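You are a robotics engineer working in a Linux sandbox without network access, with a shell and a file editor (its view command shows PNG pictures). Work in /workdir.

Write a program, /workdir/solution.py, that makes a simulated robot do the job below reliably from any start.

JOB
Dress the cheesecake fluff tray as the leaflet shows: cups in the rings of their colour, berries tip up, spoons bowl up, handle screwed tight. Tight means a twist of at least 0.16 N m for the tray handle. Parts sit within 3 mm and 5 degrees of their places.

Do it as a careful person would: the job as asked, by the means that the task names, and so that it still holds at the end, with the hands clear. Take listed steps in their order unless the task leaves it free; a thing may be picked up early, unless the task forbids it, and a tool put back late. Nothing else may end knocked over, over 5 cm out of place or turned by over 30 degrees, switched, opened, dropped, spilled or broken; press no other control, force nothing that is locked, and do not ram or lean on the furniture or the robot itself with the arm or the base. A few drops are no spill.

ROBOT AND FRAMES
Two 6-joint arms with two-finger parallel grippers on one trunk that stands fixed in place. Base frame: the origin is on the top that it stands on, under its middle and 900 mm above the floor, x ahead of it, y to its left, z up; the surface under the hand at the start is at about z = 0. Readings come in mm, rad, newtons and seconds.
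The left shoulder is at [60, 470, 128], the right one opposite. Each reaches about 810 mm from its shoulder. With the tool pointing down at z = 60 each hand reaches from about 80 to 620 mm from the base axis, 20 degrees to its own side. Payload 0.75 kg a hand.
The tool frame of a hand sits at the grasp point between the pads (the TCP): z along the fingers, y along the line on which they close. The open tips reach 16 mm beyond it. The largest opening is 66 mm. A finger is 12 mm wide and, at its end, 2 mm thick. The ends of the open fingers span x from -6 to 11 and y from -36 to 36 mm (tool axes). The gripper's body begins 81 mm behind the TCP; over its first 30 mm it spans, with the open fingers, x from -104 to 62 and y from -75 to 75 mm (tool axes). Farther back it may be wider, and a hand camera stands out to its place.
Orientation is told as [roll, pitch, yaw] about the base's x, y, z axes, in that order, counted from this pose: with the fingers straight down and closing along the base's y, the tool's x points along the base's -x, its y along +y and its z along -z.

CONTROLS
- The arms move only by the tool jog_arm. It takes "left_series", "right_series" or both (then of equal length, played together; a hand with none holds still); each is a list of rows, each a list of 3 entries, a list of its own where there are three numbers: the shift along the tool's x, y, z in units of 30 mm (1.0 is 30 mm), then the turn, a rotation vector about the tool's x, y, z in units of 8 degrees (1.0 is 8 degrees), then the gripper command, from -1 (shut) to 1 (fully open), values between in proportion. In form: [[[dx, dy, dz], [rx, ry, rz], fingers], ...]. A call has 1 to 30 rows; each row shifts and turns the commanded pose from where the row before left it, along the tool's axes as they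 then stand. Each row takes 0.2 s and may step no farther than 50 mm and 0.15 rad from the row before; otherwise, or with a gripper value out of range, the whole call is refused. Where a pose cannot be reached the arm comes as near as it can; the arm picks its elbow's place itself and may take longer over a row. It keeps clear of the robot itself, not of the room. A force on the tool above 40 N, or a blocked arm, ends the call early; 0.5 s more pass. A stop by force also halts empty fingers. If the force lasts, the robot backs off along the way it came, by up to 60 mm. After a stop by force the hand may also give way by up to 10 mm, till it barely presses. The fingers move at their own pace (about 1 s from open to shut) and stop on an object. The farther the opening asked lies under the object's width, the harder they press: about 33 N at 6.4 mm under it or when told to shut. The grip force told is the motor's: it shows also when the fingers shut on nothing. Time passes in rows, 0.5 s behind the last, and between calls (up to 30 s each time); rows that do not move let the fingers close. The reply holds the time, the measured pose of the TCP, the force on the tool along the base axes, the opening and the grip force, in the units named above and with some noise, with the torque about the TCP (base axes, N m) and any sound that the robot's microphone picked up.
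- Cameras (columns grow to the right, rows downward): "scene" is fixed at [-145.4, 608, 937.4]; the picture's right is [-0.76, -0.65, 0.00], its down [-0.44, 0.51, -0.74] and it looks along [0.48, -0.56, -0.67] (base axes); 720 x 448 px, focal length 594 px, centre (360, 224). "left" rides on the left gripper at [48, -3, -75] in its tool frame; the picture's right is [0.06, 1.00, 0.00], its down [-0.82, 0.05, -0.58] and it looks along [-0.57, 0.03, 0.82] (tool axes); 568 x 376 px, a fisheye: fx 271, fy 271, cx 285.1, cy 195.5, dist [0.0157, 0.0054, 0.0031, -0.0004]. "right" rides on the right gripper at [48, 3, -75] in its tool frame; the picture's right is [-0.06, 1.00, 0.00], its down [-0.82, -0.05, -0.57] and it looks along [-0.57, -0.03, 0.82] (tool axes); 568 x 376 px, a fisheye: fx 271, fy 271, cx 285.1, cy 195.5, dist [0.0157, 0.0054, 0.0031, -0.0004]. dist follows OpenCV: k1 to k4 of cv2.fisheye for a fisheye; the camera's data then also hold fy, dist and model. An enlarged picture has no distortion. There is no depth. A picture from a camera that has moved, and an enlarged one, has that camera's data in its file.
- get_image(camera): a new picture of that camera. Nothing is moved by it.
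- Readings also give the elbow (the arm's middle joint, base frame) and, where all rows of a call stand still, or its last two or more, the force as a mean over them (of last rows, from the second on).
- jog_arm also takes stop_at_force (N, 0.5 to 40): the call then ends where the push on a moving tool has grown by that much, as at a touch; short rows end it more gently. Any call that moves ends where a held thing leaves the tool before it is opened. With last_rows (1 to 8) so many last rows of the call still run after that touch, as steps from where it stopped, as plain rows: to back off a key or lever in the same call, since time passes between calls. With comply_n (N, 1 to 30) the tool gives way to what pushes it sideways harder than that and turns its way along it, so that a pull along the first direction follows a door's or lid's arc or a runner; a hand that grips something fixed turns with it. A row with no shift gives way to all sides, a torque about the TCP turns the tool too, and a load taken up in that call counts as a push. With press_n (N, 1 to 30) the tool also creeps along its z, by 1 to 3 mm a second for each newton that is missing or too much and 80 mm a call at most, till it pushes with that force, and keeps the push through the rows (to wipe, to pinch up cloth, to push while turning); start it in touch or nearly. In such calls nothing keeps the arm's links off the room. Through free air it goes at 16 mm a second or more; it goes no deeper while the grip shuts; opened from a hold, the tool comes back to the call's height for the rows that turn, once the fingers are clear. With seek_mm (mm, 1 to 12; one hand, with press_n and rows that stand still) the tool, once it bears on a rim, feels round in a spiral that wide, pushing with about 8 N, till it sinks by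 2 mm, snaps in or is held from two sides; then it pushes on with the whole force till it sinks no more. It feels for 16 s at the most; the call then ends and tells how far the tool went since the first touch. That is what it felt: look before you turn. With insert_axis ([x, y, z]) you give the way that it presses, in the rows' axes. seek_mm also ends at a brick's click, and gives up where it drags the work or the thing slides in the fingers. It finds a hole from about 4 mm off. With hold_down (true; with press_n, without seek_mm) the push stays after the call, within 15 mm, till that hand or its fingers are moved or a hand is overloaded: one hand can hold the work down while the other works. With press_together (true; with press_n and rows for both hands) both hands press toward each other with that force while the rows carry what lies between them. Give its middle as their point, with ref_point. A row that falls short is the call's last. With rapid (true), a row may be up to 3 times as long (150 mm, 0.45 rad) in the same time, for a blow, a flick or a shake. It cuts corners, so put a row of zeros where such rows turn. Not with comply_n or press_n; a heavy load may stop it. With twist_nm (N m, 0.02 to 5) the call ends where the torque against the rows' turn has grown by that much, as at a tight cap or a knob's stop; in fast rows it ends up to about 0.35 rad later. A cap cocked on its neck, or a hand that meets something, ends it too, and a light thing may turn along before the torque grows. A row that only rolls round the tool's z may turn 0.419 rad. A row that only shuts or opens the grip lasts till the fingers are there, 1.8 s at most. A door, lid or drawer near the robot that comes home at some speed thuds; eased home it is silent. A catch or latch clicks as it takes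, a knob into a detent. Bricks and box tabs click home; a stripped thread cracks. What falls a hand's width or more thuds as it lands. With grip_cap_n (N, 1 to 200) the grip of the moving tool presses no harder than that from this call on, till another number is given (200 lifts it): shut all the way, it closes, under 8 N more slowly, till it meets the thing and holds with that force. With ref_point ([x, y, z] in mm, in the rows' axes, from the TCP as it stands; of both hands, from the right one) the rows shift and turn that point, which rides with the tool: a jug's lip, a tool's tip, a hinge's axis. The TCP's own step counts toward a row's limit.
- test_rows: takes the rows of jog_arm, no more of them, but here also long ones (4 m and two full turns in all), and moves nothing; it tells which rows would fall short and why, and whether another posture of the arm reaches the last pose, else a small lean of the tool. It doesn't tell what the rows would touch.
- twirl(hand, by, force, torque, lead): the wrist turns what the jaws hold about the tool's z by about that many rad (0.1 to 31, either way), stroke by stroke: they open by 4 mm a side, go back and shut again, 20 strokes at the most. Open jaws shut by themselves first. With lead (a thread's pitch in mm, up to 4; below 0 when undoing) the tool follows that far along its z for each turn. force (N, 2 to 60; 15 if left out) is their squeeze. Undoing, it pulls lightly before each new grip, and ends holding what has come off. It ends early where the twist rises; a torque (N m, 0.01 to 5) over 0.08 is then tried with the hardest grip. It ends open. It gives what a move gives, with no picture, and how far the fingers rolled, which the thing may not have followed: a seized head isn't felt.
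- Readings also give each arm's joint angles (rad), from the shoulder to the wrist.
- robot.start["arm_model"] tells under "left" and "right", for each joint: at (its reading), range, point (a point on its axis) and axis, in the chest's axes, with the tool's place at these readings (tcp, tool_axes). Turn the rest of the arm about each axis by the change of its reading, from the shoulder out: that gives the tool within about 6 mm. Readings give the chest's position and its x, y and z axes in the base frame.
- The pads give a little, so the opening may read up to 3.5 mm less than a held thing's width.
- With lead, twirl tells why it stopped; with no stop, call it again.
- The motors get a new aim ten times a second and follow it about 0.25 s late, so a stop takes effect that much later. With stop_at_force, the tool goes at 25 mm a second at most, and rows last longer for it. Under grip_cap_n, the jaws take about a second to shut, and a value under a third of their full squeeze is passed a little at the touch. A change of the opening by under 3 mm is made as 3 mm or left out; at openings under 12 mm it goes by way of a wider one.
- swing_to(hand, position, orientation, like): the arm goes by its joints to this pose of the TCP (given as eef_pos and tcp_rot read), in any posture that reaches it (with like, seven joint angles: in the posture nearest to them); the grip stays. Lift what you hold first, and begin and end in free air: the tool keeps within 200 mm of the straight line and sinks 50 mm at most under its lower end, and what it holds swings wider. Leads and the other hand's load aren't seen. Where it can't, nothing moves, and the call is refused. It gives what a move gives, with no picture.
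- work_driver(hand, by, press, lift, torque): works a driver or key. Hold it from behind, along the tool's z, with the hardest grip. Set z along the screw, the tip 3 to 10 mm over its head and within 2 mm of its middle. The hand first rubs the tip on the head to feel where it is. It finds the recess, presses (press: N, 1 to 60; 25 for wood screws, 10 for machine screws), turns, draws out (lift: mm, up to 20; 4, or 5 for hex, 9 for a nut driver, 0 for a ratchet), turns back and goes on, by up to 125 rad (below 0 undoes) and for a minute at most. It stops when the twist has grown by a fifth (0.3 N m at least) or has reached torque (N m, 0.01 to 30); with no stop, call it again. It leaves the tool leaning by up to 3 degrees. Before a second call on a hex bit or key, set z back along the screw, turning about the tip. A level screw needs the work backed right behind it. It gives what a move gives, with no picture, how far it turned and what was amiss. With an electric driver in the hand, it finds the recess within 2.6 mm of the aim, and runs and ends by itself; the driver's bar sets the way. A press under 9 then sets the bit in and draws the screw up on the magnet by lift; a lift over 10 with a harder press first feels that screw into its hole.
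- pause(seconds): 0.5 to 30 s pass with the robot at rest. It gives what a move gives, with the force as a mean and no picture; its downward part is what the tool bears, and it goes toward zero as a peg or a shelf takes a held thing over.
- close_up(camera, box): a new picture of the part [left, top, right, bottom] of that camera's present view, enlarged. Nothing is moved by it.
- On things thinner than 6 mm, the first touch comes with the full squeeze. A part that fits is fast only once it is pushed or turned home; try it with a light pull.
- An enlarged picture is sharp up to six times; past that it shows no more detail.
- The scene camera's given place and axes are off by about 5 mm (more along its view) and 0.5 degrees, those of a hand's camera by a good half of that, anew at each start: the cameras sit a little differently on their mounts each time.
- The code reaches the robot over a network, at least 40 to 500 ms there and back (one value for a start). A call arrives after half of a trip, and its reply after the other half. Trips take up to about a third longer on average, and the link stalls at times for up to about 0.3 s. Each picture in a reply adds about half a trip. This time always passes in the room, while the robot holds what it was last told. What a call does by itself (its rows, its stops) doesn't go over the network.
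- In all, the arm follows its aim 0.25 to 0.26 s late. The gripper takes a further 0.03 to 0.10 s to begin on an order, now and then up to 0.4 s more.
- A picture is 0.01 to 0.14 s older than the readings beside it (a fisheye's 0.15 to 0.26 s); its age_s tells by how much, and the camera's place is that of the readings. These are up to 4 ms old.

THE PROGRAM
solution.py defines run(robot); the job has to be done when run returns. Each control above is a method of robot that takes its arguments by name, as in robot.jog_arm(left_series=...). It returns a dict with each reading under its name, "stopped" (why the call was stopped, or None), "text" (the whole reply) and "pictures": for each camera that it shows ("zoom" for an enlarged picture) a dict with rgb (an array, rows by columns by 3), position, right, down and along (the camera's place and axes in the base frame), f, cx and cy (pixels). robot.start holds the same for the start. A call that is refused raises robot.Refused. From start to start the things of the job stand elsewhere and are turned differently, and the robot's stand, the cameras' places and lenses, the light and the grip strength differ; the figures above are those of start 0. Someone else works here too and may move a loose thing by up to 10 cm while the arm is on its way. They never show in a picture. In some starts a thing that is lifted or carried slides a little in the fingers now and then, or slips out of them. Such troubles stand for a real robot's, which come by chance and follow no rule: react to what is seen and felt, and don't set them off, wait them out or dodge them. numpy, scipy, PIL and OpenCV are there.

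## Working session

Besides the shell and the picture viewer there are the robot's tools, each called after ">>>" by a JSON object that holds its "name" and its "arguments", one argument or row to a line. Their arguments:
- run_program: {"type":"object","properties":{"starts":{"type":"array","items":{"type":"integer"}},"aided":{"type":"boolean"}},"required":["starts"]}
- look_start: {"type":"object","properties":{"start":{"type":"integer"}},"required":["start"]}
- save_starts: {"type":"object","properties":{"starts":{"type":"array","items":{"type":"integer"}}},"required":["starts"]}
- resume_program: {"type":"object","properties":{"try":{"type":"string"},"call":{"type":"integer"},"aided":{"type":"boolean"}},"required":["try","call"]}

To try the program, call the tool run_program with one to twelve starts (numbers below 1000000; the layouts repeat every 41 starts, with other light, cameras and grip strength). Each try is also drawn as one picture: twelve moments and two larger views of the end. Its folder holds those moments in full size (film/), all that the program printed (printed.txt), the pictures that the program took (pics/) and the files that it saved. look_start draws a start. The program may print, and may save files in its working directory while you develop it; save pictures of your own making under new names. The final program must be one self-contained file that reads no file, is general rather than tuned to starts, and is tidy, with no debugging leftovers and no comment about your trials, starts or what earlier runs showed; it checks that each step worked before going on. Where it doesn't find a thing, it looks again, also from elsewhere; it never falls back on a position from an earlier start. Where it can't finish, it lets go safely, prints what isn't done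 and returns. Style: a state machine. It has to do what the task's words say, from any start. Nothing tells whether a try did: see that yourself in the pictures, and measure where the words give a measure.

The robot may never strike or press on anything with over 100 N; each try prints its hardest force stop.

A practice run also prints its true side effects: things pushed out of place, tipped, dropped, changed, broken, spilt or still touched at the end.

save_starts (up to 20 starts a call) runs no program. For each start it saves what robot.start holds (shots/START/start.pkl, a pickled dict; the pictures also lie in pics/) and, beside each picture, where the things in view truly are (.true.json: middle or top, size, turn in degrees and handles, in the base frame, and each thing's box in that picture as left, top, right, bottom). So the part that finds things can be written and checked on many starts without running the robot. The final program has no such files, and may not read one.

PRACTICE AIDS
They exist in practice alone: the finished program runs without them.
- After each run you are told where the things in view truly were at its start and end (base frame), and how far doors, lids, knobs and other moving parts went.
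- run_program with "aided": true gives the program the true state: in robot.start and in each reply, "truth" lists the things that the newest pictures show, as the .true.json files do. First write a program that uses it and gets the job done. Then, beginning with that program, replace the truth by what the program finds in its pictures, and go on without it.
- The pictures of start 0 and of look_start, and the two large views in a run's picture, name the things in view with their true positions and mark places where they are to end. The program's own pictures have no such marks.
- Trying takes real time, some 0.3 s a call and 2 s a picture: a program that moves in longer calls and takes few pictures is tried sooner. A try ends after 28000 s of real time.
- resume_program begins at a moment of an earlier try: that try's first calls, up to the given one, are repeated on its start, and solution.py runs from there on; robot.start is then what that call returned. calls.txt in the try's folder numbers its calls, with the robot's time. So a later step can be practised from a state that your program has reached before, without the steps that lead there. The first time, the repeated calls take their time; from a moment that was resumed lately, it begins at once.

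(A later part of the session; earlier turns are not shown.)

View /tmp/v.png

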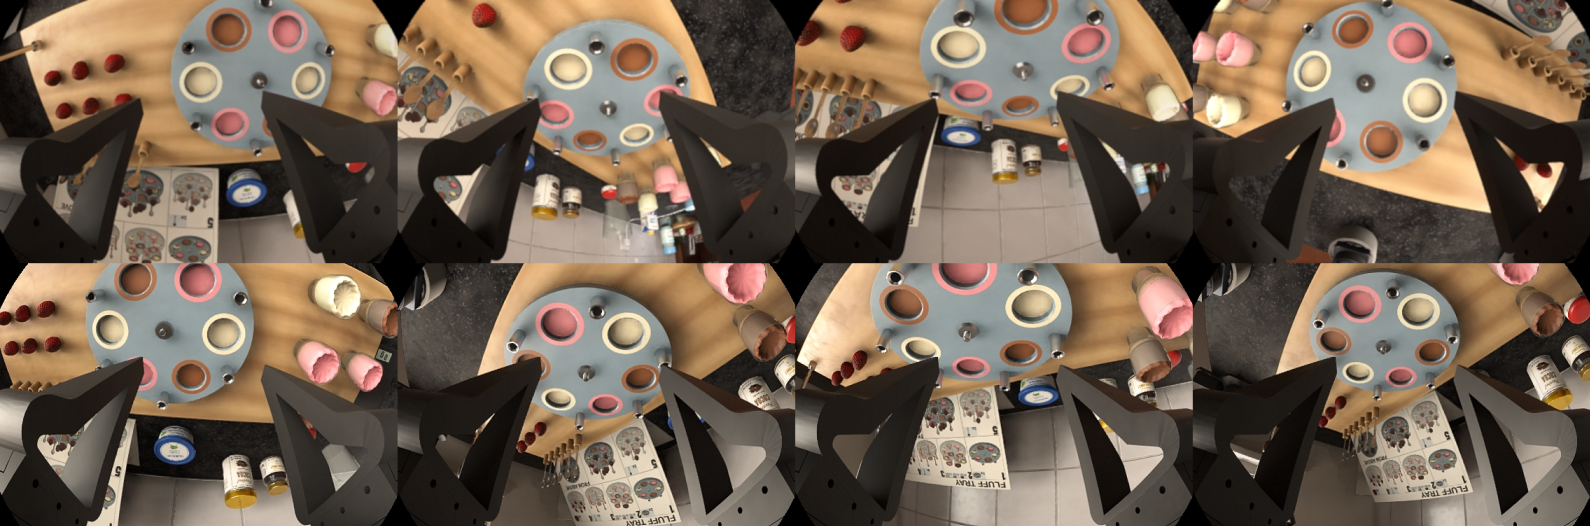

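```bash
cd /workdir; wc -l src/*; cat src/40_tray.py
```

```text
   126 src/10_geometry.py
   133 src/20_view.py
   317 src/30_arm.py
   109 src/40_tray.py
   306 src/45_shapes.py
   160 src/47_scan.py
   174 src/50_room.py
   361 src/60_parts.py
   795 src/70_job.py
  2481 total
# ---------------------------------------------------------------- the tray and the fingers in a picture

BOARD = 64.0                # height of the board that everything stands on
DECK = BOARD + 18.0         # the tray's upper face
TRAY_RADIUS, RING_RADIUS = 120.0, 29.0
WELLS = 80.0 * around(6)    # tray frame: origin on the deck, x through a vanilla ring
SLEEVES = 104.0 * around(12)[1::2]


def tray_outline():
    """Points of the rings' outer edges and of the deck's rim, with the way to the blue side."""
    spokes, rim = around(48), around(144)
    points = np.vstack([well + RING_RADIUS * spokes for well in WELLS] + [TRAY_RADIUS * rim])
    return points, np.vstack([spokes] * 6 + [-rim]), np.arange(len(points)) >= 6 * len(spokes)


def spot_tray(view):
    """The tray's rough pose from a plan view of the picture, or None."""
    cell, half = 3.0, 150
    ticks = np.arange(-half, half + 1) * cell
    middle = view.hit(view.centre, DECK)
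    middle = view.eye + unit(middle - view.eye) * [1, 1, 0] * min(np.linalg.norm(middle - view.eye), 1500) * 0.8
    grid = np.stack(np.meshgrid(ticks + middle[0], ticks + middle[1], [DECK], indexing="ij"), -1)[:, :, 0]
    pixels = view.project(grid)
    plan = view.colours(pixels)
    lit = view.contains(pixels) & (plan.mean(-1) > 55)
    blue = lit & (warmth(plan) < -0.06) & (warmth(plan) > -0.75)
    evidence = (blue * 1.0 - (lit & (warmth(plan) > 0))).astype(np.float32)
    offsets = np.stack(np.meshgrid(ticks[half - 45:half + 46], ticks[half - 45:half + 46], indexing="ij"), -1)
    best = (0.0, None)
    for angle in np.radians(np.arange(0, 60, 5)):
        wells = WELLS @ rot(UP * angle).T
        ring = np.linalg.norm(offsets[:, :, None] - wells[:, :2], axis=-1).min(-1) < RING_RADIUS
        pattern = np.where(ring, -1.2, np.where(np.linalg.norm(offsets, axis=-1) < TRAY_RADIUS, 1.0, -0.4))
        match = cv2.matchTemplate(evidence, pattern.astype(np.float32), cv2.TM_CCORR) / np.abs(pattern).sum()
        i, j = np.unravel_index(match.argmax(), match.shape)
        if match[i, j] > best[0]:
            best = (match[i, j], frame(grid[i + 45, j + 45], rot(UP * angle)))
    return best[1] if best[0] > 0.33 else None


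def turned_like(pose, tray):
    """A pose of the tray, turned by sixths to lie as nearly as it can like another."""
    return spun(pose, np.round(wrap(bearing(tray[:3, 0]) - bearing(pose[:3, 0])) * 3 / np.pi) * np.pi / 3)


def fit_tray(view, pose):
    """Fits the tray's edges in a picture. Gives its pose, the information on that and the share found."""
    points, blue_side, is_rim = tray_outline()
    for reach in (12, 8, 4, 2, 2):
        world, outward = apply(pose, points), blue_side @ pose[:3, :3].T
        lines = Profiles(view, world, np.cross(outward, UP), outward, reach)
        pixels, strength, warm, blue = lines.best(-lines.slope(warmth(lines.rgb)))
        expected = lines.in_view & ~(is_rim & (np.sum((world - view.eye) * outward, 1) > 0))
        found = (expected & (strength > 0.12) & (warmth(blue) < warmth(warm) - 0.15) & (warmth(blue) < 0.03)
                 & (blue.mean(1) > 45) & (warm.mean(1) > 40))
        if found.sum() < 20:
            return pose, np.zeros((6, 6)), 0.0
        pose, misfit, information = align(view, pose, world[found], pixels[found], lines.normal[found],
                                          max(0.5, reach / 5), [15, 15, 15, 0.1, 0.1, 0.1])
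    return pose, information, np.sum(np.abs(misfit) < 0.8) / expected.sum()


def finger_outline(opening):
    """The edges of the fingertips that the hand's camera sees: points, tangents and outward ways, tool frame."""
    parts = []
    for side in (-1, 1):
        y = side * opening / 2
        for corner, tangent, outward, steps in (
                ([-0.83, y, 15.3], [-0.363, side * 0.102, -1], [0, -side, 0], np.linspace(2, 30, 24)),
                ([-0.83, y, 15.3], [1, 0, 0], [0, -side, 0], np.linspace(2, 8, 6)),
                ([9.23, y + side * 1.65, 15.3], [0.19, side * 0.467, -1], [1, 0, 0.3], np.linspace(2, 22, 24))):
            parts += [(np.array(corner) + step * np.array(tangent), tangent, outward) for step in steps]
    return [np.array(column, float) for column in zip(*parts)]


def fit_fingers(views, mount):
    """The camera's pose on the tool and the information on it, from pictures with the fingers open."""
    points, tangents, outward = finger_outline(views[0].opening)
    blend = copy(views[0])
    blend.pose, blend.rgb = mount, np.mean([view.rgb for view in views], 0)
    hand = frame(mount[:3, 3])
    local = points - mount[:3, 3]
    for reach in (18, 8, 3, 2):
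        world = apply(hand, local)
        lines = Profiles(blend, world, tangents, outward, reach)
        pixels, strength, _, _ = lines.best(lines.slope(np.log(lines.rgb.mean(-1) + 25)))
        found = strength > 0.1
        hand, misfit, information = align(blend, hand, world[found], pixels[found], lines.normal[found],
                                          max(0.5, reach / 5), [4, 4, 4, 0.007, 0.007, 0.007])
    if np.sum(np.abs(misfit) < 0.8) < 0.7 * len(points):
        return None
    return frame(mount[:3, 3]) @ invert(hand) @ mount, loosen(information, 0.15, 0.002)


def loosen(information, shift, turn):
    """The information left when an error of this size is added to a pose."""
    extra = np.diag([shift] * 3 + [turn] * 3) ** 2
    return np.linalg.solve(np.eye(6) + information @ extra, information)


def sighting(view, tray, seen, information):
    """Where the camera stood, given that the tray stands at one pose and was seen at another."""
    correction = tray @ invert(seen)
    camera = correction @ view.pose
    to_tray = np.kron(np.eye(2), correction[:3, :3].T) @ lever(tray[:3, 3] - camera[:3, 3])
    return view.angles, camera, to_tray.T @ loosen(information, 0.12, 0.0007) @ to_tray
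```

```bash
cd /workdir; cat src/20_view.py; cat src/10_geometry.py
```

```text
# ---------------------------------------------------------------- pictures

def camera_frame(picture):
    return frame(picture["position"], orthonormal([picture["right"], picture["down"], picture["along"]]))


class View:
    """A picture together with the pose of the camera that took it."""

    def __init__(self, picture, pose):
        self.rgb = np.asarray(picture["rgb"], np.float32)
        self.pose = pose
        self.focal = picture["f"]
        self.centre = np.array([picture["cx"], picture["cy"]]) - 0.5
        self.fisheye = np.array(picture["dist"]) if picture.get("model") == "fisheye" else None
        self.size = np.array(self.rgb.shape[1::-1])
        self.fields = {}

    @property
    def eye(self):
        return self.pose[:3, 3]

    def moved(self, by):
        """The same picture, with its camera and hand moved."""
        view = copy(self)
        view.pose, view.hand = by @ self.pose, by @ self.hand
        return view

    def _stretch(self, angle):
        return 1 + np.polyval(np.r_[self.fisheye[::-1], 0.0], angle ** 2)

    def project(self, points):
        local = (np.asarray(points, float) - self.eye) @ self.pose[:3, :3]
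        if self.fisheye is None:
            return local[..., :2] / np.maximum(local[..., 2:], 1e-3) * self.focal + self.centre
        radius = np.hypot(local[..., 0], local[..., 1]) + 1e-9
        angle = np.minimum(np.arctan2(radius, local[..., 2]), 1.8)
        return local[..., :2] * (angle * self._stretch(angle) / radius * self.focal)[..., None] + self.centre

    def ray(self, pixels):
        flat = (np.asarray(pixels, float) - self.centre) / self.focal
        radius = np.linalg.norm(flat, axis=-1, keepdims=True) + 1e-9
        angle = np.arctan(radius)
        if self.fisheye is not None:
            for _ in range(6):
                angle = radius / self._stretch(angle)
        return np.concatenate([flat * np.sin(angle) / radius, np.cos(angle)], -1) @ self.pose[:3, :3].T

    def hit(self, pixels, height):
        ray = self.ray(pixels)
        return self.eye + ray * ((height - self.eye[2]) / np.minimum(ray[..., 2:], -1e-3))

    def contains(self, pixels, margin=4):
        inside = np.all((pixels >= margin) & (pixels <= self.size - 1 - margin), -1)
        if self.fisheye is not None:
            inside &= np.linalg.norm(pixels - self.centre, axis=-1) < 1.06 * self.focal
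        return inside

    def colours(self, pixels, image=None):
        image = self.rgb if image is None else image
        grid = np.asarray(pixels, np.float32).reshape(-1, pixels.shape[-2], 2)
        values = cv2.remap(image, grid, None, cv2.INTER_LINEAR, borderMode=cv2.BORDER_REPLICATE)
        return values.reshape(pixels.shape[:-1] + image.shape[2:])

    def scale(self, point):
        """Pixels per millimetre at a point."""
        return self.focal / np.linalg.norm(point - self.eye)


class Profiles:
    """The colours of a picture along short lines across a model's curves."""

    STEP = 0.5
    PAD = 8

    def __init__(self, view, points, tangents, outward, reach):
        self.points = points
        self.origin = view.project(points)
        along = unit(view.project(points + 0.1 * tangents) - self.origin)
        self.normal = np.stack([along[:, 1], -along[:, 0]], 1)
        side = np.sum((view.project(points + 0.1 * outward) - self.origin) * self.normal, 1)
        self.normal *= np.where(side < 0, -1.0, 1.0)[:, None]
        steps = int(np.ceil(reach / self.STEP)) + self.PAD
        self.offsets = np.arange(-steps, steps + 1) * self.STEP
        line = self.origin[:, None] + self.offsets[:, None] * self.normal[:, None]
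        self.rgb = sum(view.colours(line + k * along[:, None]) for k in (-1, 0, 1)) / 3
        self.in_view = view.contains(self.origin, 6)
        self.taper = np.exp(-0.3 * (self.offsets / reach) ** 2)
        self.taper[:self.PAD] = self.taper[-self.PAD:] = 0

    def slope(self, values):
        """How much the values rise outward across an edge."""
        return gaussian_filter1d(values, 2, axis=1, order=1) * 5

    def best(self, strength):
        """The strongest edge of each line: its pixel, its strength, the colours inside and outside."""
        rows = np.arange(len(strength))
        index = np.clip((strength * self.taper).argmax(1), self.PAD, len(self.offsets) - 1 - self.PAD)
        near = self.rgb[rows[:, None], index[:, None] + np.arange(-5, 6)]
        inside, outside = near[:, 0], near[:, -1]
        step = outside - inside
        share = np.einsum("nkc,nc->nk", near - inside[:, None], step) / (np.sum(step ** 2, 1)[:, None] + 1e-6)
        shift = np.clip(5.5 - np.clip(share, -0.3, 1.3).sum(1), -2.5, 2.5) * self.STEP
        pixels = self.origin + (self.offsets[index] + shift)[:, None] * self.normal
        return pixels, strength[rows, index], inside, outside


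def align(view, pose, points, pixels, normals, spread, prior):
    """Moves a rigid model, about the origin of pose, till its points fall on the edges found for them.

    prior holds the expected size of each part of the twist. Gives the new pose, the
    misfit of each point in pixels and the information matrix of the twist.
    """
    local = apply(invert(pose), points)
    start, stiffness = pose, np.diag(1 / np.asarray(prior, float) ** 2)
    for _ in range(8):
        world = apply(pose, local)
        seen = view.project(world)
        misfit = np.sum((pixels - seen) * normals, 1)
        gradient = np.stack([np.sum((view.project(world + 0.01 * axis) - seen) * normals, 1) / 0.01
                             for axis in np.eye(3)], 1)
        jacobian = np.hstack([gradient, np.cross(world - pose[:3, 3], gradient)])
        weighted = jacobian.T / (spread ** 2 + misfit ** 2)
        information = weighted @ jacobian
        pull = weighted @ misfit - stiffness @ difference(pose, start)
        pose = nudge(pose, np.linalg.solve(information + stiffness, pull))
    return pose, misfit, information


def warmth(rgb):
    return np.log((rgb[..., 0] + 12) / (rgb[..., 2] + 12))


from contextlib import suppress
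from copy import copy
from itertools import combinations, islice, product

import cv2
import numpy as np
from scipy.linalg import block_diag
from scipy.ndimage import gaussian_filter1d, maximum_filter
from scipy.optimize import linear_sum_assignment
from scipy.spatial.distance import cdist
from scipy.spatial.transform import Rotation

UP = np.array([0.0, 0.0, 1.0])
HAND_DOWN = np.diag([-1.0, 1.0, -1.0])


class Trouble(Exception):
    """A step did not work and cannot be put right where it stands."""


class TrayMoved(Trouble):
    """The tray is not seen where it is believed to be."""


# ---------------------------------------------------------------- geometry

def rot(vector):
    return cv2.Rodrigues(np.asarray(vector, float))[0]


def rotvec(matrix):
    return Rotation.from_matrix(matrix).as_rotvec()


def frame(position, rotation=None):
    pose = np.eye(4)
    pose[:3, 3] = position
    if rotation is not None:
        pose[:3, :3] = rotation
    return pose


def invert(pose):
    return frame(-pose[:3, :3].T @ pose[:3, 3], pose[:3, :3].T)


def apply(pose, points):
    return np.asarray(points, float) @ pose[:3, :3].T + pose[:3, 3]


def nudge(pose, twist):
    """The pose shifted by twist[:3] and turned about its own origin by twist[3:]."""
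    return frame(pose[:3, 3] + twist[:3], rot(twist[3:]) @ pose[:3, :3])


def shifted(pose, by):
    return frame(pose[:3, 3] + by, pose[:3, :3])


def difference(pose, origin):
    """The twist that nudges origin into pose."""
    return np.r_[pose[:3, 3] - origin[:3, 3], rotvec(pose[:3, :3] @ origin[:3, :3].T)]


def unit(vectors):
    return vectors / (np.linalg.norm(vectors, axis=-1, keepdims=True) + 1e-12)


def heading(angle):
    return np.stack([np.cos(angle), np.sin(angle), np.zeros_like(angle)], -1)


def bearing(vector):
    return np.arctan2(vector[1], vector[0])


def wrap(angle):
    return (angle + np.pi) % (2 * np.pi) - np.pi


def span(a, b):
    """Distance in plan."""
    return float(np.hypot(a[0] - b[0], a[1] - b[1]))


def around(count):
    return heading(np.arange(count) * 2 * np.pi / count)


def lean(pose):
    """The angle between a pose's z axis and the vertical."""
    return float(np.arccos(np.clip(pose[2, 2], -1, 1)))


def upright(pose):
    """The pose with its lean taken out."""
    return frame(pose[:3, 3], rot(unit(np.cross(pose[:3, 2], UP)) * lean(pose)) @ pose[:3, :3])


def spun(pose, angle):
    """The pose turned about its own z axis."""
    return pose @ frame([0, 0, 0], rot(UP * angle))


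def hand_rotation(azimuth, tilt):
    """Fingers leaning by tilt from straight down toward azimuth, closing level."""
    return rot(UP * azimuth) @ rot([0.0, -tilt, 0.0]) @ HAND_DOWN


def facing(tool):
    """The level way in which a hand leans."""
    return unit(np.cross(tool[:3, 1], UP))


def orthonormal(columns):
    u, _, vt = np.linalg.svd(np.array(columns, float).T)
    return u @ vt


def lever(offset):
    """Maps a twist about a point to the same twist about a point offset from it."""
    matrix = np.eye(6)
    matrix[:3, 3:] = np.cross(np.eye(3), offset).T
    return matrix
```

```bash
cd /workdir; sed -n 1,400p src/70_job.py
```

```text
# ---------------------------------------------------------------- the job

class Job:
    """The state machine. Each state is a method that gives the next state, or None at the end."""

    SURVEYS = 3
    ATTEMPTS = 10       # tries with one part
    SEARCHES = 8        # searches in a row for one part
    INSPECTIONS = 16
    TROUBLES = 60
    LIGHT_STROKES, STROKES = 11, 30
    # azimuth from the arm's side and tilt of the hand in degrees, its distance back and its height
    SURVEY_POSES = [(0, 0, 0, 250), (90, 0, 40, 220), (55, 15, 60, 220), (90, 30, 50, 200), (30, 30, 40, 200),
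                    (55, 45, 20, 190), (140, 0, 0, 220), (200, -25, 0, 240), (120, 0, 20, 220), (55, 20, 70, 260)]

    def __init__(self, robot):
        self.robot = robot
        self.arms = [Arm(robot, "right"), Arm(robot, "left")]
        self.table = None
        self.part = self.seat = None    # the part being handled and its seat; no seat while it is set aside
        self.grasp = self.goal = None   # the tool's pose on the part, and the part's pose where it is to go
        self.held = None                # the part's pose on the tool while it is held
        self.cone = None                # the hand's swing round the handle
        self.barred = set()             # (seat, part) for which there is no way as things stand
        self.errands = []               # parts to be put on free places, in this order, before anything else
        self.unseen = set()             # the kinds of part that were handled since the last inspection
        self.surveys = self.inspections = self.troubles = self.strokes = 0
        self.engaged = False            # whether the working hand is down at its part
        self.tray_doubted = self.tray_confirmed = self.tight = False

    def run(self):
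        state = self.survey
        while state:
            try:
                state = state()
            except (Trouble, self.robot.Refused, np.linalg.LinAlgError) as trouble:
                print("In %s: %s." % (state.__name__, trouble))
                self.troubles, self.tray_doubted = self.troubles + 1, isinstance(trouble, TrayMoved)
                state = None if state == self.finish else self.recover if self.troubles < self.TROUBLES else self.finish
        self.report()

    # ---- moving about

    def other(self, arm):
        return self.arms[arm is self.arms[0]]

    def by_distance(self, point):
        return sorted(self.arms, key=lambda arm: span(arm.chain.shoulder, point))

    def try_go(self, arm, goal):
        """Moves the hand, with what it holds, clear of everything to a pose. Tells whether there was a way."""
        spheres, load, other = hand_spheres(arm.opening), [], self.other(arm)
        if self.held is not None:
            load = [self.part]
            if arm is self.part.arm:
                spheres = np.vstack([spheres, carried(self.held, self.part.spheres())])
        body = np.vstack([carried(other.pose, IDLE_HAND), arm_spheres(other.chain, other.angles)])
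        if self.table and self.table.parts:
            room = self.table.room(*load, spheres=body)
        else:
            room = Room(BOARD + 95, spheres=body)
        poses = room.route(arm, goal, spheres)
        if poses:
            arm.move(*poses)
        return bool(poses)

    def go(self, arm, goal):
        if not self.try_go(arm, goal):
            raise Trouble("no clear way for the %s hand" % arm.side)

    def park(self, arm):
        pose = hand_at(np.array([300.0, arm.sign * 370.0, 300.0]), -0.4 * arm.sign, 0.0)
        if span(arm.pose[:3, 3], pose[:3, 3]) > 20 or arm.pose[2, 3] < 280:
            self.go(arm, pose)

    def call_in(self, arm):
        """Sends the other arm out of this one's way."""
        self.park(self.other(arm))

    def face(self, arm, point, turn, slant, distance):
        """Turns a hand's camera on a point, at this slant or as near to it as the arm reaches. Tells if it could.

        turn is the azimuth from the line between the shoulder and the point; angles are in degrees.
        """
        self.call_in(arm)
        azimuth = bearing(point - arm.chain.shoulder) + arm.sign * np.radians(turn)
        return any(self.try_go(arm, vantage(arm, point, azimuth, np.radians(slant + more), distance + farther))
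                   for more in (0, 7, 14, 22, 30) for farther in (0, 45))

    def watch(self, arm, point, stations):
        """Pictures of a point from those stations (turn, slant, distance) that can be reached."""
        return [arm.look() for station in stations if self.face(arm, point, *station)]

    # ---- getting to know the place

    def survey(self):
        """Finds the tray, calibrates each arm on it and takes stock of the parts on that arm's side."""
        self.table, self.surveys = None, self.surveys + 1
        tray, sightings, views = self.find_tray(self.arms), {}, {}
        for arm in self.arms:
            sightings[arm], views[arm] = self.sight_from_all_round(arm, tray)
            tray = self.calibrate(sightings, views, tray)
        overviews = {arm: self.overview(arm, tray, [(-30, 240), (70, 320), (-30, 330)]) for arm in self.arms[::-1]}
        self.table = Table(tray, [arm.posed(view) for arm in self.arms for view in views[arm] + overviews[arm]])
        for kind in (Cup, Berry, Handle, Spoon):
            self.take_stock(kind, overviews)
        if len(self.table.parts) < len(self.table.seats) and self.surveys < self.SURVEYS:
            return self.survey
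        return self.choose

    def find_tray(self, arms):
        """The tray's pose, up to a sixth of a turn."""
        for (x, y), arm in product([(320, 0), (320, 130), (320, -130), (400, 0), (320, 260), (320, -260)], arms):
            if self.face(arm, np.array([x, y, DECK]), 20, 15, 280):
                view = arm.look()
                pose = spot_tray(view)
                if pose is not None:
                    pose, _, share = fit_tray(view, pose)
                    if share > 0.3:
                        return frame(view.hit(view.project(pose[:3, 3]), DECK), upright(pose)[:3, :3])
        raise Trouble("the tray is not to be seen")

    def sight_from_all_round(self, arm, tray):
        """Sightings of the tray from many postures of an arm, and the pictures taken for them."""
        self.call_in(arm)
        sightings, views = [], []
        for azimuth, tilt, back, height in self.SURVEY_POSES:
            azimuth = -arm.sign * np.radians(azimuth)
            place = np.array([tray[0, 3] - 20, tray[1, 3] + arm.sign * 50, height]) - heading(azimuth) * back
            inward = unit((arm.chain.shoulder - place) * [1, 1, 0])
            if not any(self.try_go(arm, frame(place + more * inward, hand_rotation(azimuth, np.radians(tilt))))
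                       for more in (0, 35, 70)):
                continue
            views.append(arm.look())
            seen = spot_tray(views[-1])
            if seen is not None:
                seen, information, share = fit_tray(views[-1], turned_like(seen, tray))
                if share > 0.4:
                    sightings.append(sighting(views[-1], tray, seen, information))
                    arm.chain.calibrate(sightings, None)
        if len(sightings) < 5:
            raise Trouble("the %s camera saw too little of the tray" % arm.side)
        return sightings, views

    def calibrate(self, sightings, views, tray):
        """Fits the arms' errors to their sightings. Gives the tray's pose when the shoulders are where they belong."""
        seen, due = ([arm.chain.shoulder * [1, 1, 0] for arm in sightings],
                     [arm.chain.points[1] * [1, 1, 0] for arm in sightings])
        turn = rot(UP * (bearing(due[-1] - due[0]) - bearing(seen[-1] - seen[0])))
        move = frame(np.mean(due, 0), turn) @ frame(-np.mean(seen, 0))
        for arm in sightings:
            sightings[arm] = [(angles, move @ pose, weight) for angles, pose, weight in sightings[arm]]
            misfits = arm.chain.calibrate(sightings[arm], fit_fingers(views[arm], arm.chain.mount))
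            if np.sum(misfits > 6) > 1:
                raise Trouble("the %s camera's views of the tray disagree" % arm.side)
        return move @ tray

    def overview(self, arm, tray, places):
        """Pictures of the arm's side of the board from places (ahead, aside) of the tray."""
        self.call_in(arm)
        places = [np.array([tray[0, 3] + ahead, tray[1, 3] + arm.sign * aside, 320]) for ahead, aside in places]
        return [arm.look() for place in places
                if any(self.try_go(arm, frame(place - [back, 0, 0], hand_rotation(0.0, np.radians(tilt))))
                       for back, tilt in ((0, -10), (20, -3), (45, 5)))]

    def take_stock(self, kind, overviews):
        """Adds the parts of one kind to the table, with more pictures from elsewhere while some are missing."""
        table = self.table
        for more in ([], [(20, 190), (60, 260)], [(-90, 280), (20, 400)]):
            found = []
            for arm, views in overviews.items():
                views += self.overview(arm, table.tray, more) if more else []
                centre = np.array([table.board[0, 3], table.tray[1, 3] + arm.sign * 280, BOARD])
                seen = [(score, pose, views) for score, pose in table.find_standing(kind, views, centre, (165, 180))]
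                if kind.stand:
                    seen = self.look_closer(arm, kind, [pose for score, pose, _ in seen[:8] if score > 0.3])
                found += [(score, kind(arm, pose), shown) for score, pose, shown in seen if score > kind.sure]
            found = [entry[1:] for entry in sorted(found, key=lambda entry: -entry[0])[:kind.count]]
            if len(found) == kind.count:
                break
        table.parts += [part for part, _ in found]
        for part, views in found if kind.stand else []:
            table.stands.append((kind.stand, part.pose))
            part.pose = table.leaning(part, views)
        if kind is Cup:
            tints = [tint(views, apply(part.pose, FLUFF)) for part, views in found]
            for (part, _), flavour in zip(found, flavours(tints)):
                part.flavour = flavour

    def look_closer(self, arm, kind, poses):
        """(score, pose, pictures) for slim parts in their stands, from enlarged pictures."""
        found = []
        while poses:
            group = [pose for pose in poses if span(pose[:3, 3], poses[0][:3, 3]) < 190]
            poses = [pose for pose in poses if span(pose[:3, 3], poses[0][:3, 3]) >= 190]
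            points = [apply(pose, UP * height) for pose in group for height in (0, kind.shape.height)]
            views = [arm.look_at(points) for turn in (0, -35) if self.face(arm, np.mean(points, 0), turn, 32, 250)]
            found += [(score, pose, views) for score, pose in self.table.rate(kind, views, group, stand=True)]
        return found

    # ---- choosing and planning

    def choose(self):
        """Picks the next seat in the leaflet's order and the part for it, or the step that is due."""
        table = self.table
        for self.part in table.parts:
            if self.part.lost and self.part.searches < self.SEARCHES:
                return self.search
        if any(part.lost or part.attempts >= self.ATTEMPTS for part in self.errands):
            self.errands = []
        if self.errands:
            self.seat, self.part = None, self.errands[0]
            return self.approach
        for kind in (Cup, Spoon, Berry, Handle):
            pairs = [(seat, part) for seat in table.seats for part in table.parts
                     if seat.kind is kind and table.is_open(seat, part) and (seat, part) not in self.barred
                     and not part.lost and part.attempts < self.ATTEMPTS]
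            if pairs:
                self.seat, self.part = min(pairs, key=self.urgency)
                return self.approach if self.part.seat or self.table.on_tray(self.part.middle) else self.glance
            if kind in (Cup, Berry) and kind in self.unseen and self.inspections < self.INSPECTIONS:
                return self.inspect
        self.seat, self.part = table.seats[-1], table.seats[-1].part
        if self.seat.done and not self.tight and self.part.attempts < self.ATTEMPTS:
            self.part.attempts += 1
            return self.screw
        return self.inspect if self.unseen and self.inspections < self.INSPECTIONS else self.finish

    def urgency(self, pair):
        """Parts that lie on the tray come first and go to the nearest seat; then the farthest seat is served."""
        seat, part = pair
        spot, shoulder = self.table.spot(seat), part.arm.chain.shoulder
        if self.table.on_tray(part.middle):
            return 0, span(part.middle, spot), 0
        return 1 + part.tipped, -round(span(spot, shoulder)), span(part.middle, shoulder)

    def takes(self, arm, room, only_to_stand=False):
        """The tool poses at which an arm can take the part, the best first."""
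        part = self.part
        choices = [choice for choice in part.grasps() if not only_to_stand or part.can_be_stood(choice[1])]
        return (tool for _, tool in room.postures(arm, choices, part.opening, part.way_in))

    def plans(self):
        """(arm, grasp, seat, goal): ways to take the part and set it down with the hand clear, the best first.

        A stray part that cannot go straight to its seat is stood up on the board, or else laid down there better.
        """
        part, table = self.part, self.table
        room, ways = table.room(part), []
        if self.seat and self.seat.offset is not None:
            put, grasp = self.seat.put
            if room.along(part.way_in(table.tray @ put @ grasp), hand_spheres(part.opening)) > 0:
                part.pose = table.tray @ put
                yield part.arm, grasp, self.seat, shifted(part.pose, -self.seat.offset)
            self.seat.offset = None
        stray = part.tipped or not part.seat and table.ground(part.middle) != BOARD
        if self.seat and not (part.tipped and part.stands_alone):
            ways.append((self.seat, self.seated_goals))
        if part.stands_alone and (stray or not self.seat):
            ways.append((None, self.standing_goals))
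        if part.tipped:
            ways.append((None, self.lying_goals))
        for (seat, goals), part.opening, arm in product(ways, part.openings, self.by_distance(part.middle)):
            for tool in islice(self.takes(arm, room, goals != self.lying_goals), 40):
                grasp = invert(part.pose) @ tool
                goal = self.best_goal(arm, grasp, seat, goals(arm, grasp))
                if goal is not None:
                    yield arm, grasp, seat, goal

    def seated_goals(self, arm, grasp):
        """(penalty, pose) for the part in its seat."""
        part = self.part
        poses = [spun(part.pose, turn) for turn in ((0, np.pi) if part.shape.flat else part.azimuths)]
        return [(0.0, self.table.seated(self.seat, pose)) for pose in poses]

    def standing_goals(self, arm, grasp):
        """(penalty, pose) for the part standing at a free place, leaning no more than it will right itself from."""
        shape = self.part.shape
        axis = -grasp[:3, 1] * np.sign(grasp[2, 0])
        return [(0.5 * (angle + rank), shape.resting(rot(UP * turn) @ rot(axis * np.radians(angle)), place))
                for rank, place in enumerate(self.table.free_places(self.part, arm.chain.shoulder))
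                for turn in Part.azimuths[::2] for angle in (0, 7, 13, 19)]

    def lying_goals(self, arm, grasp):
        """(penalty, pose) for the part as it lies now, but where and so turned that it can be taken to be stood up."""
        part, table, room = self.part, self.table, self.table.room(self.part)
        poses = [part.shape.resting(rot(UP * turn) @ part.pose[:3, :3], place)
                 for place in table.free_places(part, arm.chain.shoulder) for turn in Part.azimuths[::2]]
        poses = [pose for pose in poses if table.on_board(part.shape.corners(pose), 20).all()
                 and room.along([shifted(pose, UP * 15)], part.spheres()) > 8]
        choices = [(0.0, pose @ grasp, pose) for grasp in part.regrasps() for pose in poses]
        good = islice(room.postures(arm, choices, part.opening, part.way_in), 60)
        return [(0.2 * rank, pose) for rank, (_, _, pose) in enumerate(good)]

    def best_goal(self, arm, grasp, seat, goals):
        """The goal that suits the hand best, or None."""
        part = self.part
        room = self.table.room(part, seat and seat.rests_on and seat.rests_on.part)
        puts = room.postures(arm, [(penalty, goal @ grasp, goal) for penalty, goal in goals], part.opening,
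                             lambda tool: [shifted(tool, UP * part.over)] + part.way_in(tool))
        return next((goal for _, _, goal in puts), None)

    # ---- one part after the other

    def glance(self):
        """Looks down on the part on the way to it, to see that it and the things round it are where they were."""
        point = self.part.middle
        views = self.watch(self.by_distance(point)[0], point, [(0, 16, 280)])
        return self.approach if self.roll_call(views) else self.choose

    def roll_call(self, views, *without):
        """Notes which loose parts the pictures ought to show and do not. Tells whether all were there."""
        table, missing = self.table, []
        for part in table.parts:
            near = [view for view in views if np.linalg.norm(view.eye - part.middle) < 360]
            if near and not (part.lost or part.seat or part.stand or part in without):
                pivot, doubt = frame(part.middle), covariance([3, 3, 1], 0.01)
                seen, score, shown = observe(near, [(part.shape, part.pose)], pivot, doubt, table.solids(part))
                if shown > 0.7 and score < 0.7 * part.sure:
                    missing.append(part)
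                elif score > part.sure and span(seen[:3, 3], part.middle) > 4:
                    part.pose = shifted(part.pose, (seen[:3, 3] - part.middle) * [1, 1, 0])
        for part in missing:
            self.lose(part)
        return not missing

    def approach(self):
        """Brings the open hand near the part and sees exactly where it stands."""
        part, table, due = self.part, self.table, self.seat
        for arm, grasp, seat, goal in islice(self.plans(), 6):
            self.call_in(arm)
            if abs(arm.opening - part.opening) > 2:
                arm.set_opening(part.opening)
            if self.try_go(arm, part.way_in(part.pose @ grasp)[0]):
                part.arm, self.grasp, self.seat, self.goal = arm, grasp, seat, goal
                break
        else:
            self.barred |= {(seat, part) for seat in table.seats if part.tipped or seat is due}
            self.errands = []
            return self.make_room if due and not part.seat else self.choose
        part.attempts += 1
        if due and due.offset is not None:
            return self.grip
        view = self.picture_of(part.pose)
        if not self.sight_part(view):
            self.lose(part)
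        if not self.roll_call([view], part) or part.lost:
            return self.choose
        way = part.way_in(part.pose @ self.grasp)
        return self.grip if table.room(part).along(way, hand_spheres(part.opening)) > -1 else self.choose

    def sight_part(self, view):
        """Corrects the part's pose by a picture from the hand that hovers over it. Tells whether that shows it."""
        part, table, pose = self.part, self.table, self.part.pose
        others, doubt = table.solids(part), covariance([2.5, 2.5, 1.3], [0.01, 0.01, 0])
        if part.seat:
            seen = self.sight_seat(part.seat, part.arm.look())
            pose, doubt = seen @ pose, covariance([2.0, 2.0, 0.5], [0.01, 0.01, 0])
            if part.stand:
                part.pose = pose
                return True
        elif part.tipped:
            doubt = covariance(2.0, 0.07)
        stands = [stand for stand in table.stands if span(stand[1][:3, 3], pose[:3, 3]) < 6 and not part.tipped]
        if stands:
            others = [solid for solid in others if span(solid[1][:3, 3], pose[:3, 3]) > 6]
        pivot = frame(apply(pose, UP * part.waist * part.tipped))
        fit = Fit(view, [(part.shape, pose)] + stands, pivot, doubt, others)
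        if fit.score > part.sure:
            pose = fit.pose @ invert(pivot) @ pose
            part.pose = frame(pose[:3, 3], part.pose[:3, :3]) if lean(pose) < np.radians(4) else pose
        return fit.score > part.sure

    def picture_of(self, pose):
        """A picture from the working hand of the part at this pose."""
        arm = self.part.arm
        return arm.look() if isinstance(self.part, Cup) else arm.look_at(self.part.shape.corners(pose), 45)

    def sight_seat(self, seat, view, insist=False):
        """The move from where a seat is believed to where the working hand's camera sees it."""
        part, table = self.part, self.table
        spot = table.spot(seat)
        held = [(part.shape, part.pose if self.held is None else view.hand @ self.held)]
        seen = table.sight_tray(view, spot, part, held=held)
        if seen is None and insist:
            raise TrayMoved("the tray is not where it was")
        seen = np.eye(4) if seen is None else seen
        if seat.kind is Spoon:
            sleeve = frame(apply(seen, spot - UP * 0.5))
            others = [(shape, seen @ pose) for shape, pose in table.things(part)] + held
            view = part.arm.look_at(apply(sleeve, UP * SLEEVE.height))
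            fit = Fit(view, [(SLEEVE, sleeve)], sleeve, covariance([0.8, 0.8, 0.2], 0.001), others)
            if fit.score > 0.4:
                seen = fit.pose @ invert(sleeve) @ seen
        return seen

    def grip(self):
        """Takes the part and lifts it; by very little if it only has to be shifted in its seat."""
        part, arm = self.part, self.part.arm
        grasp, self.engaged = part.pose @ self.grasp, True
```

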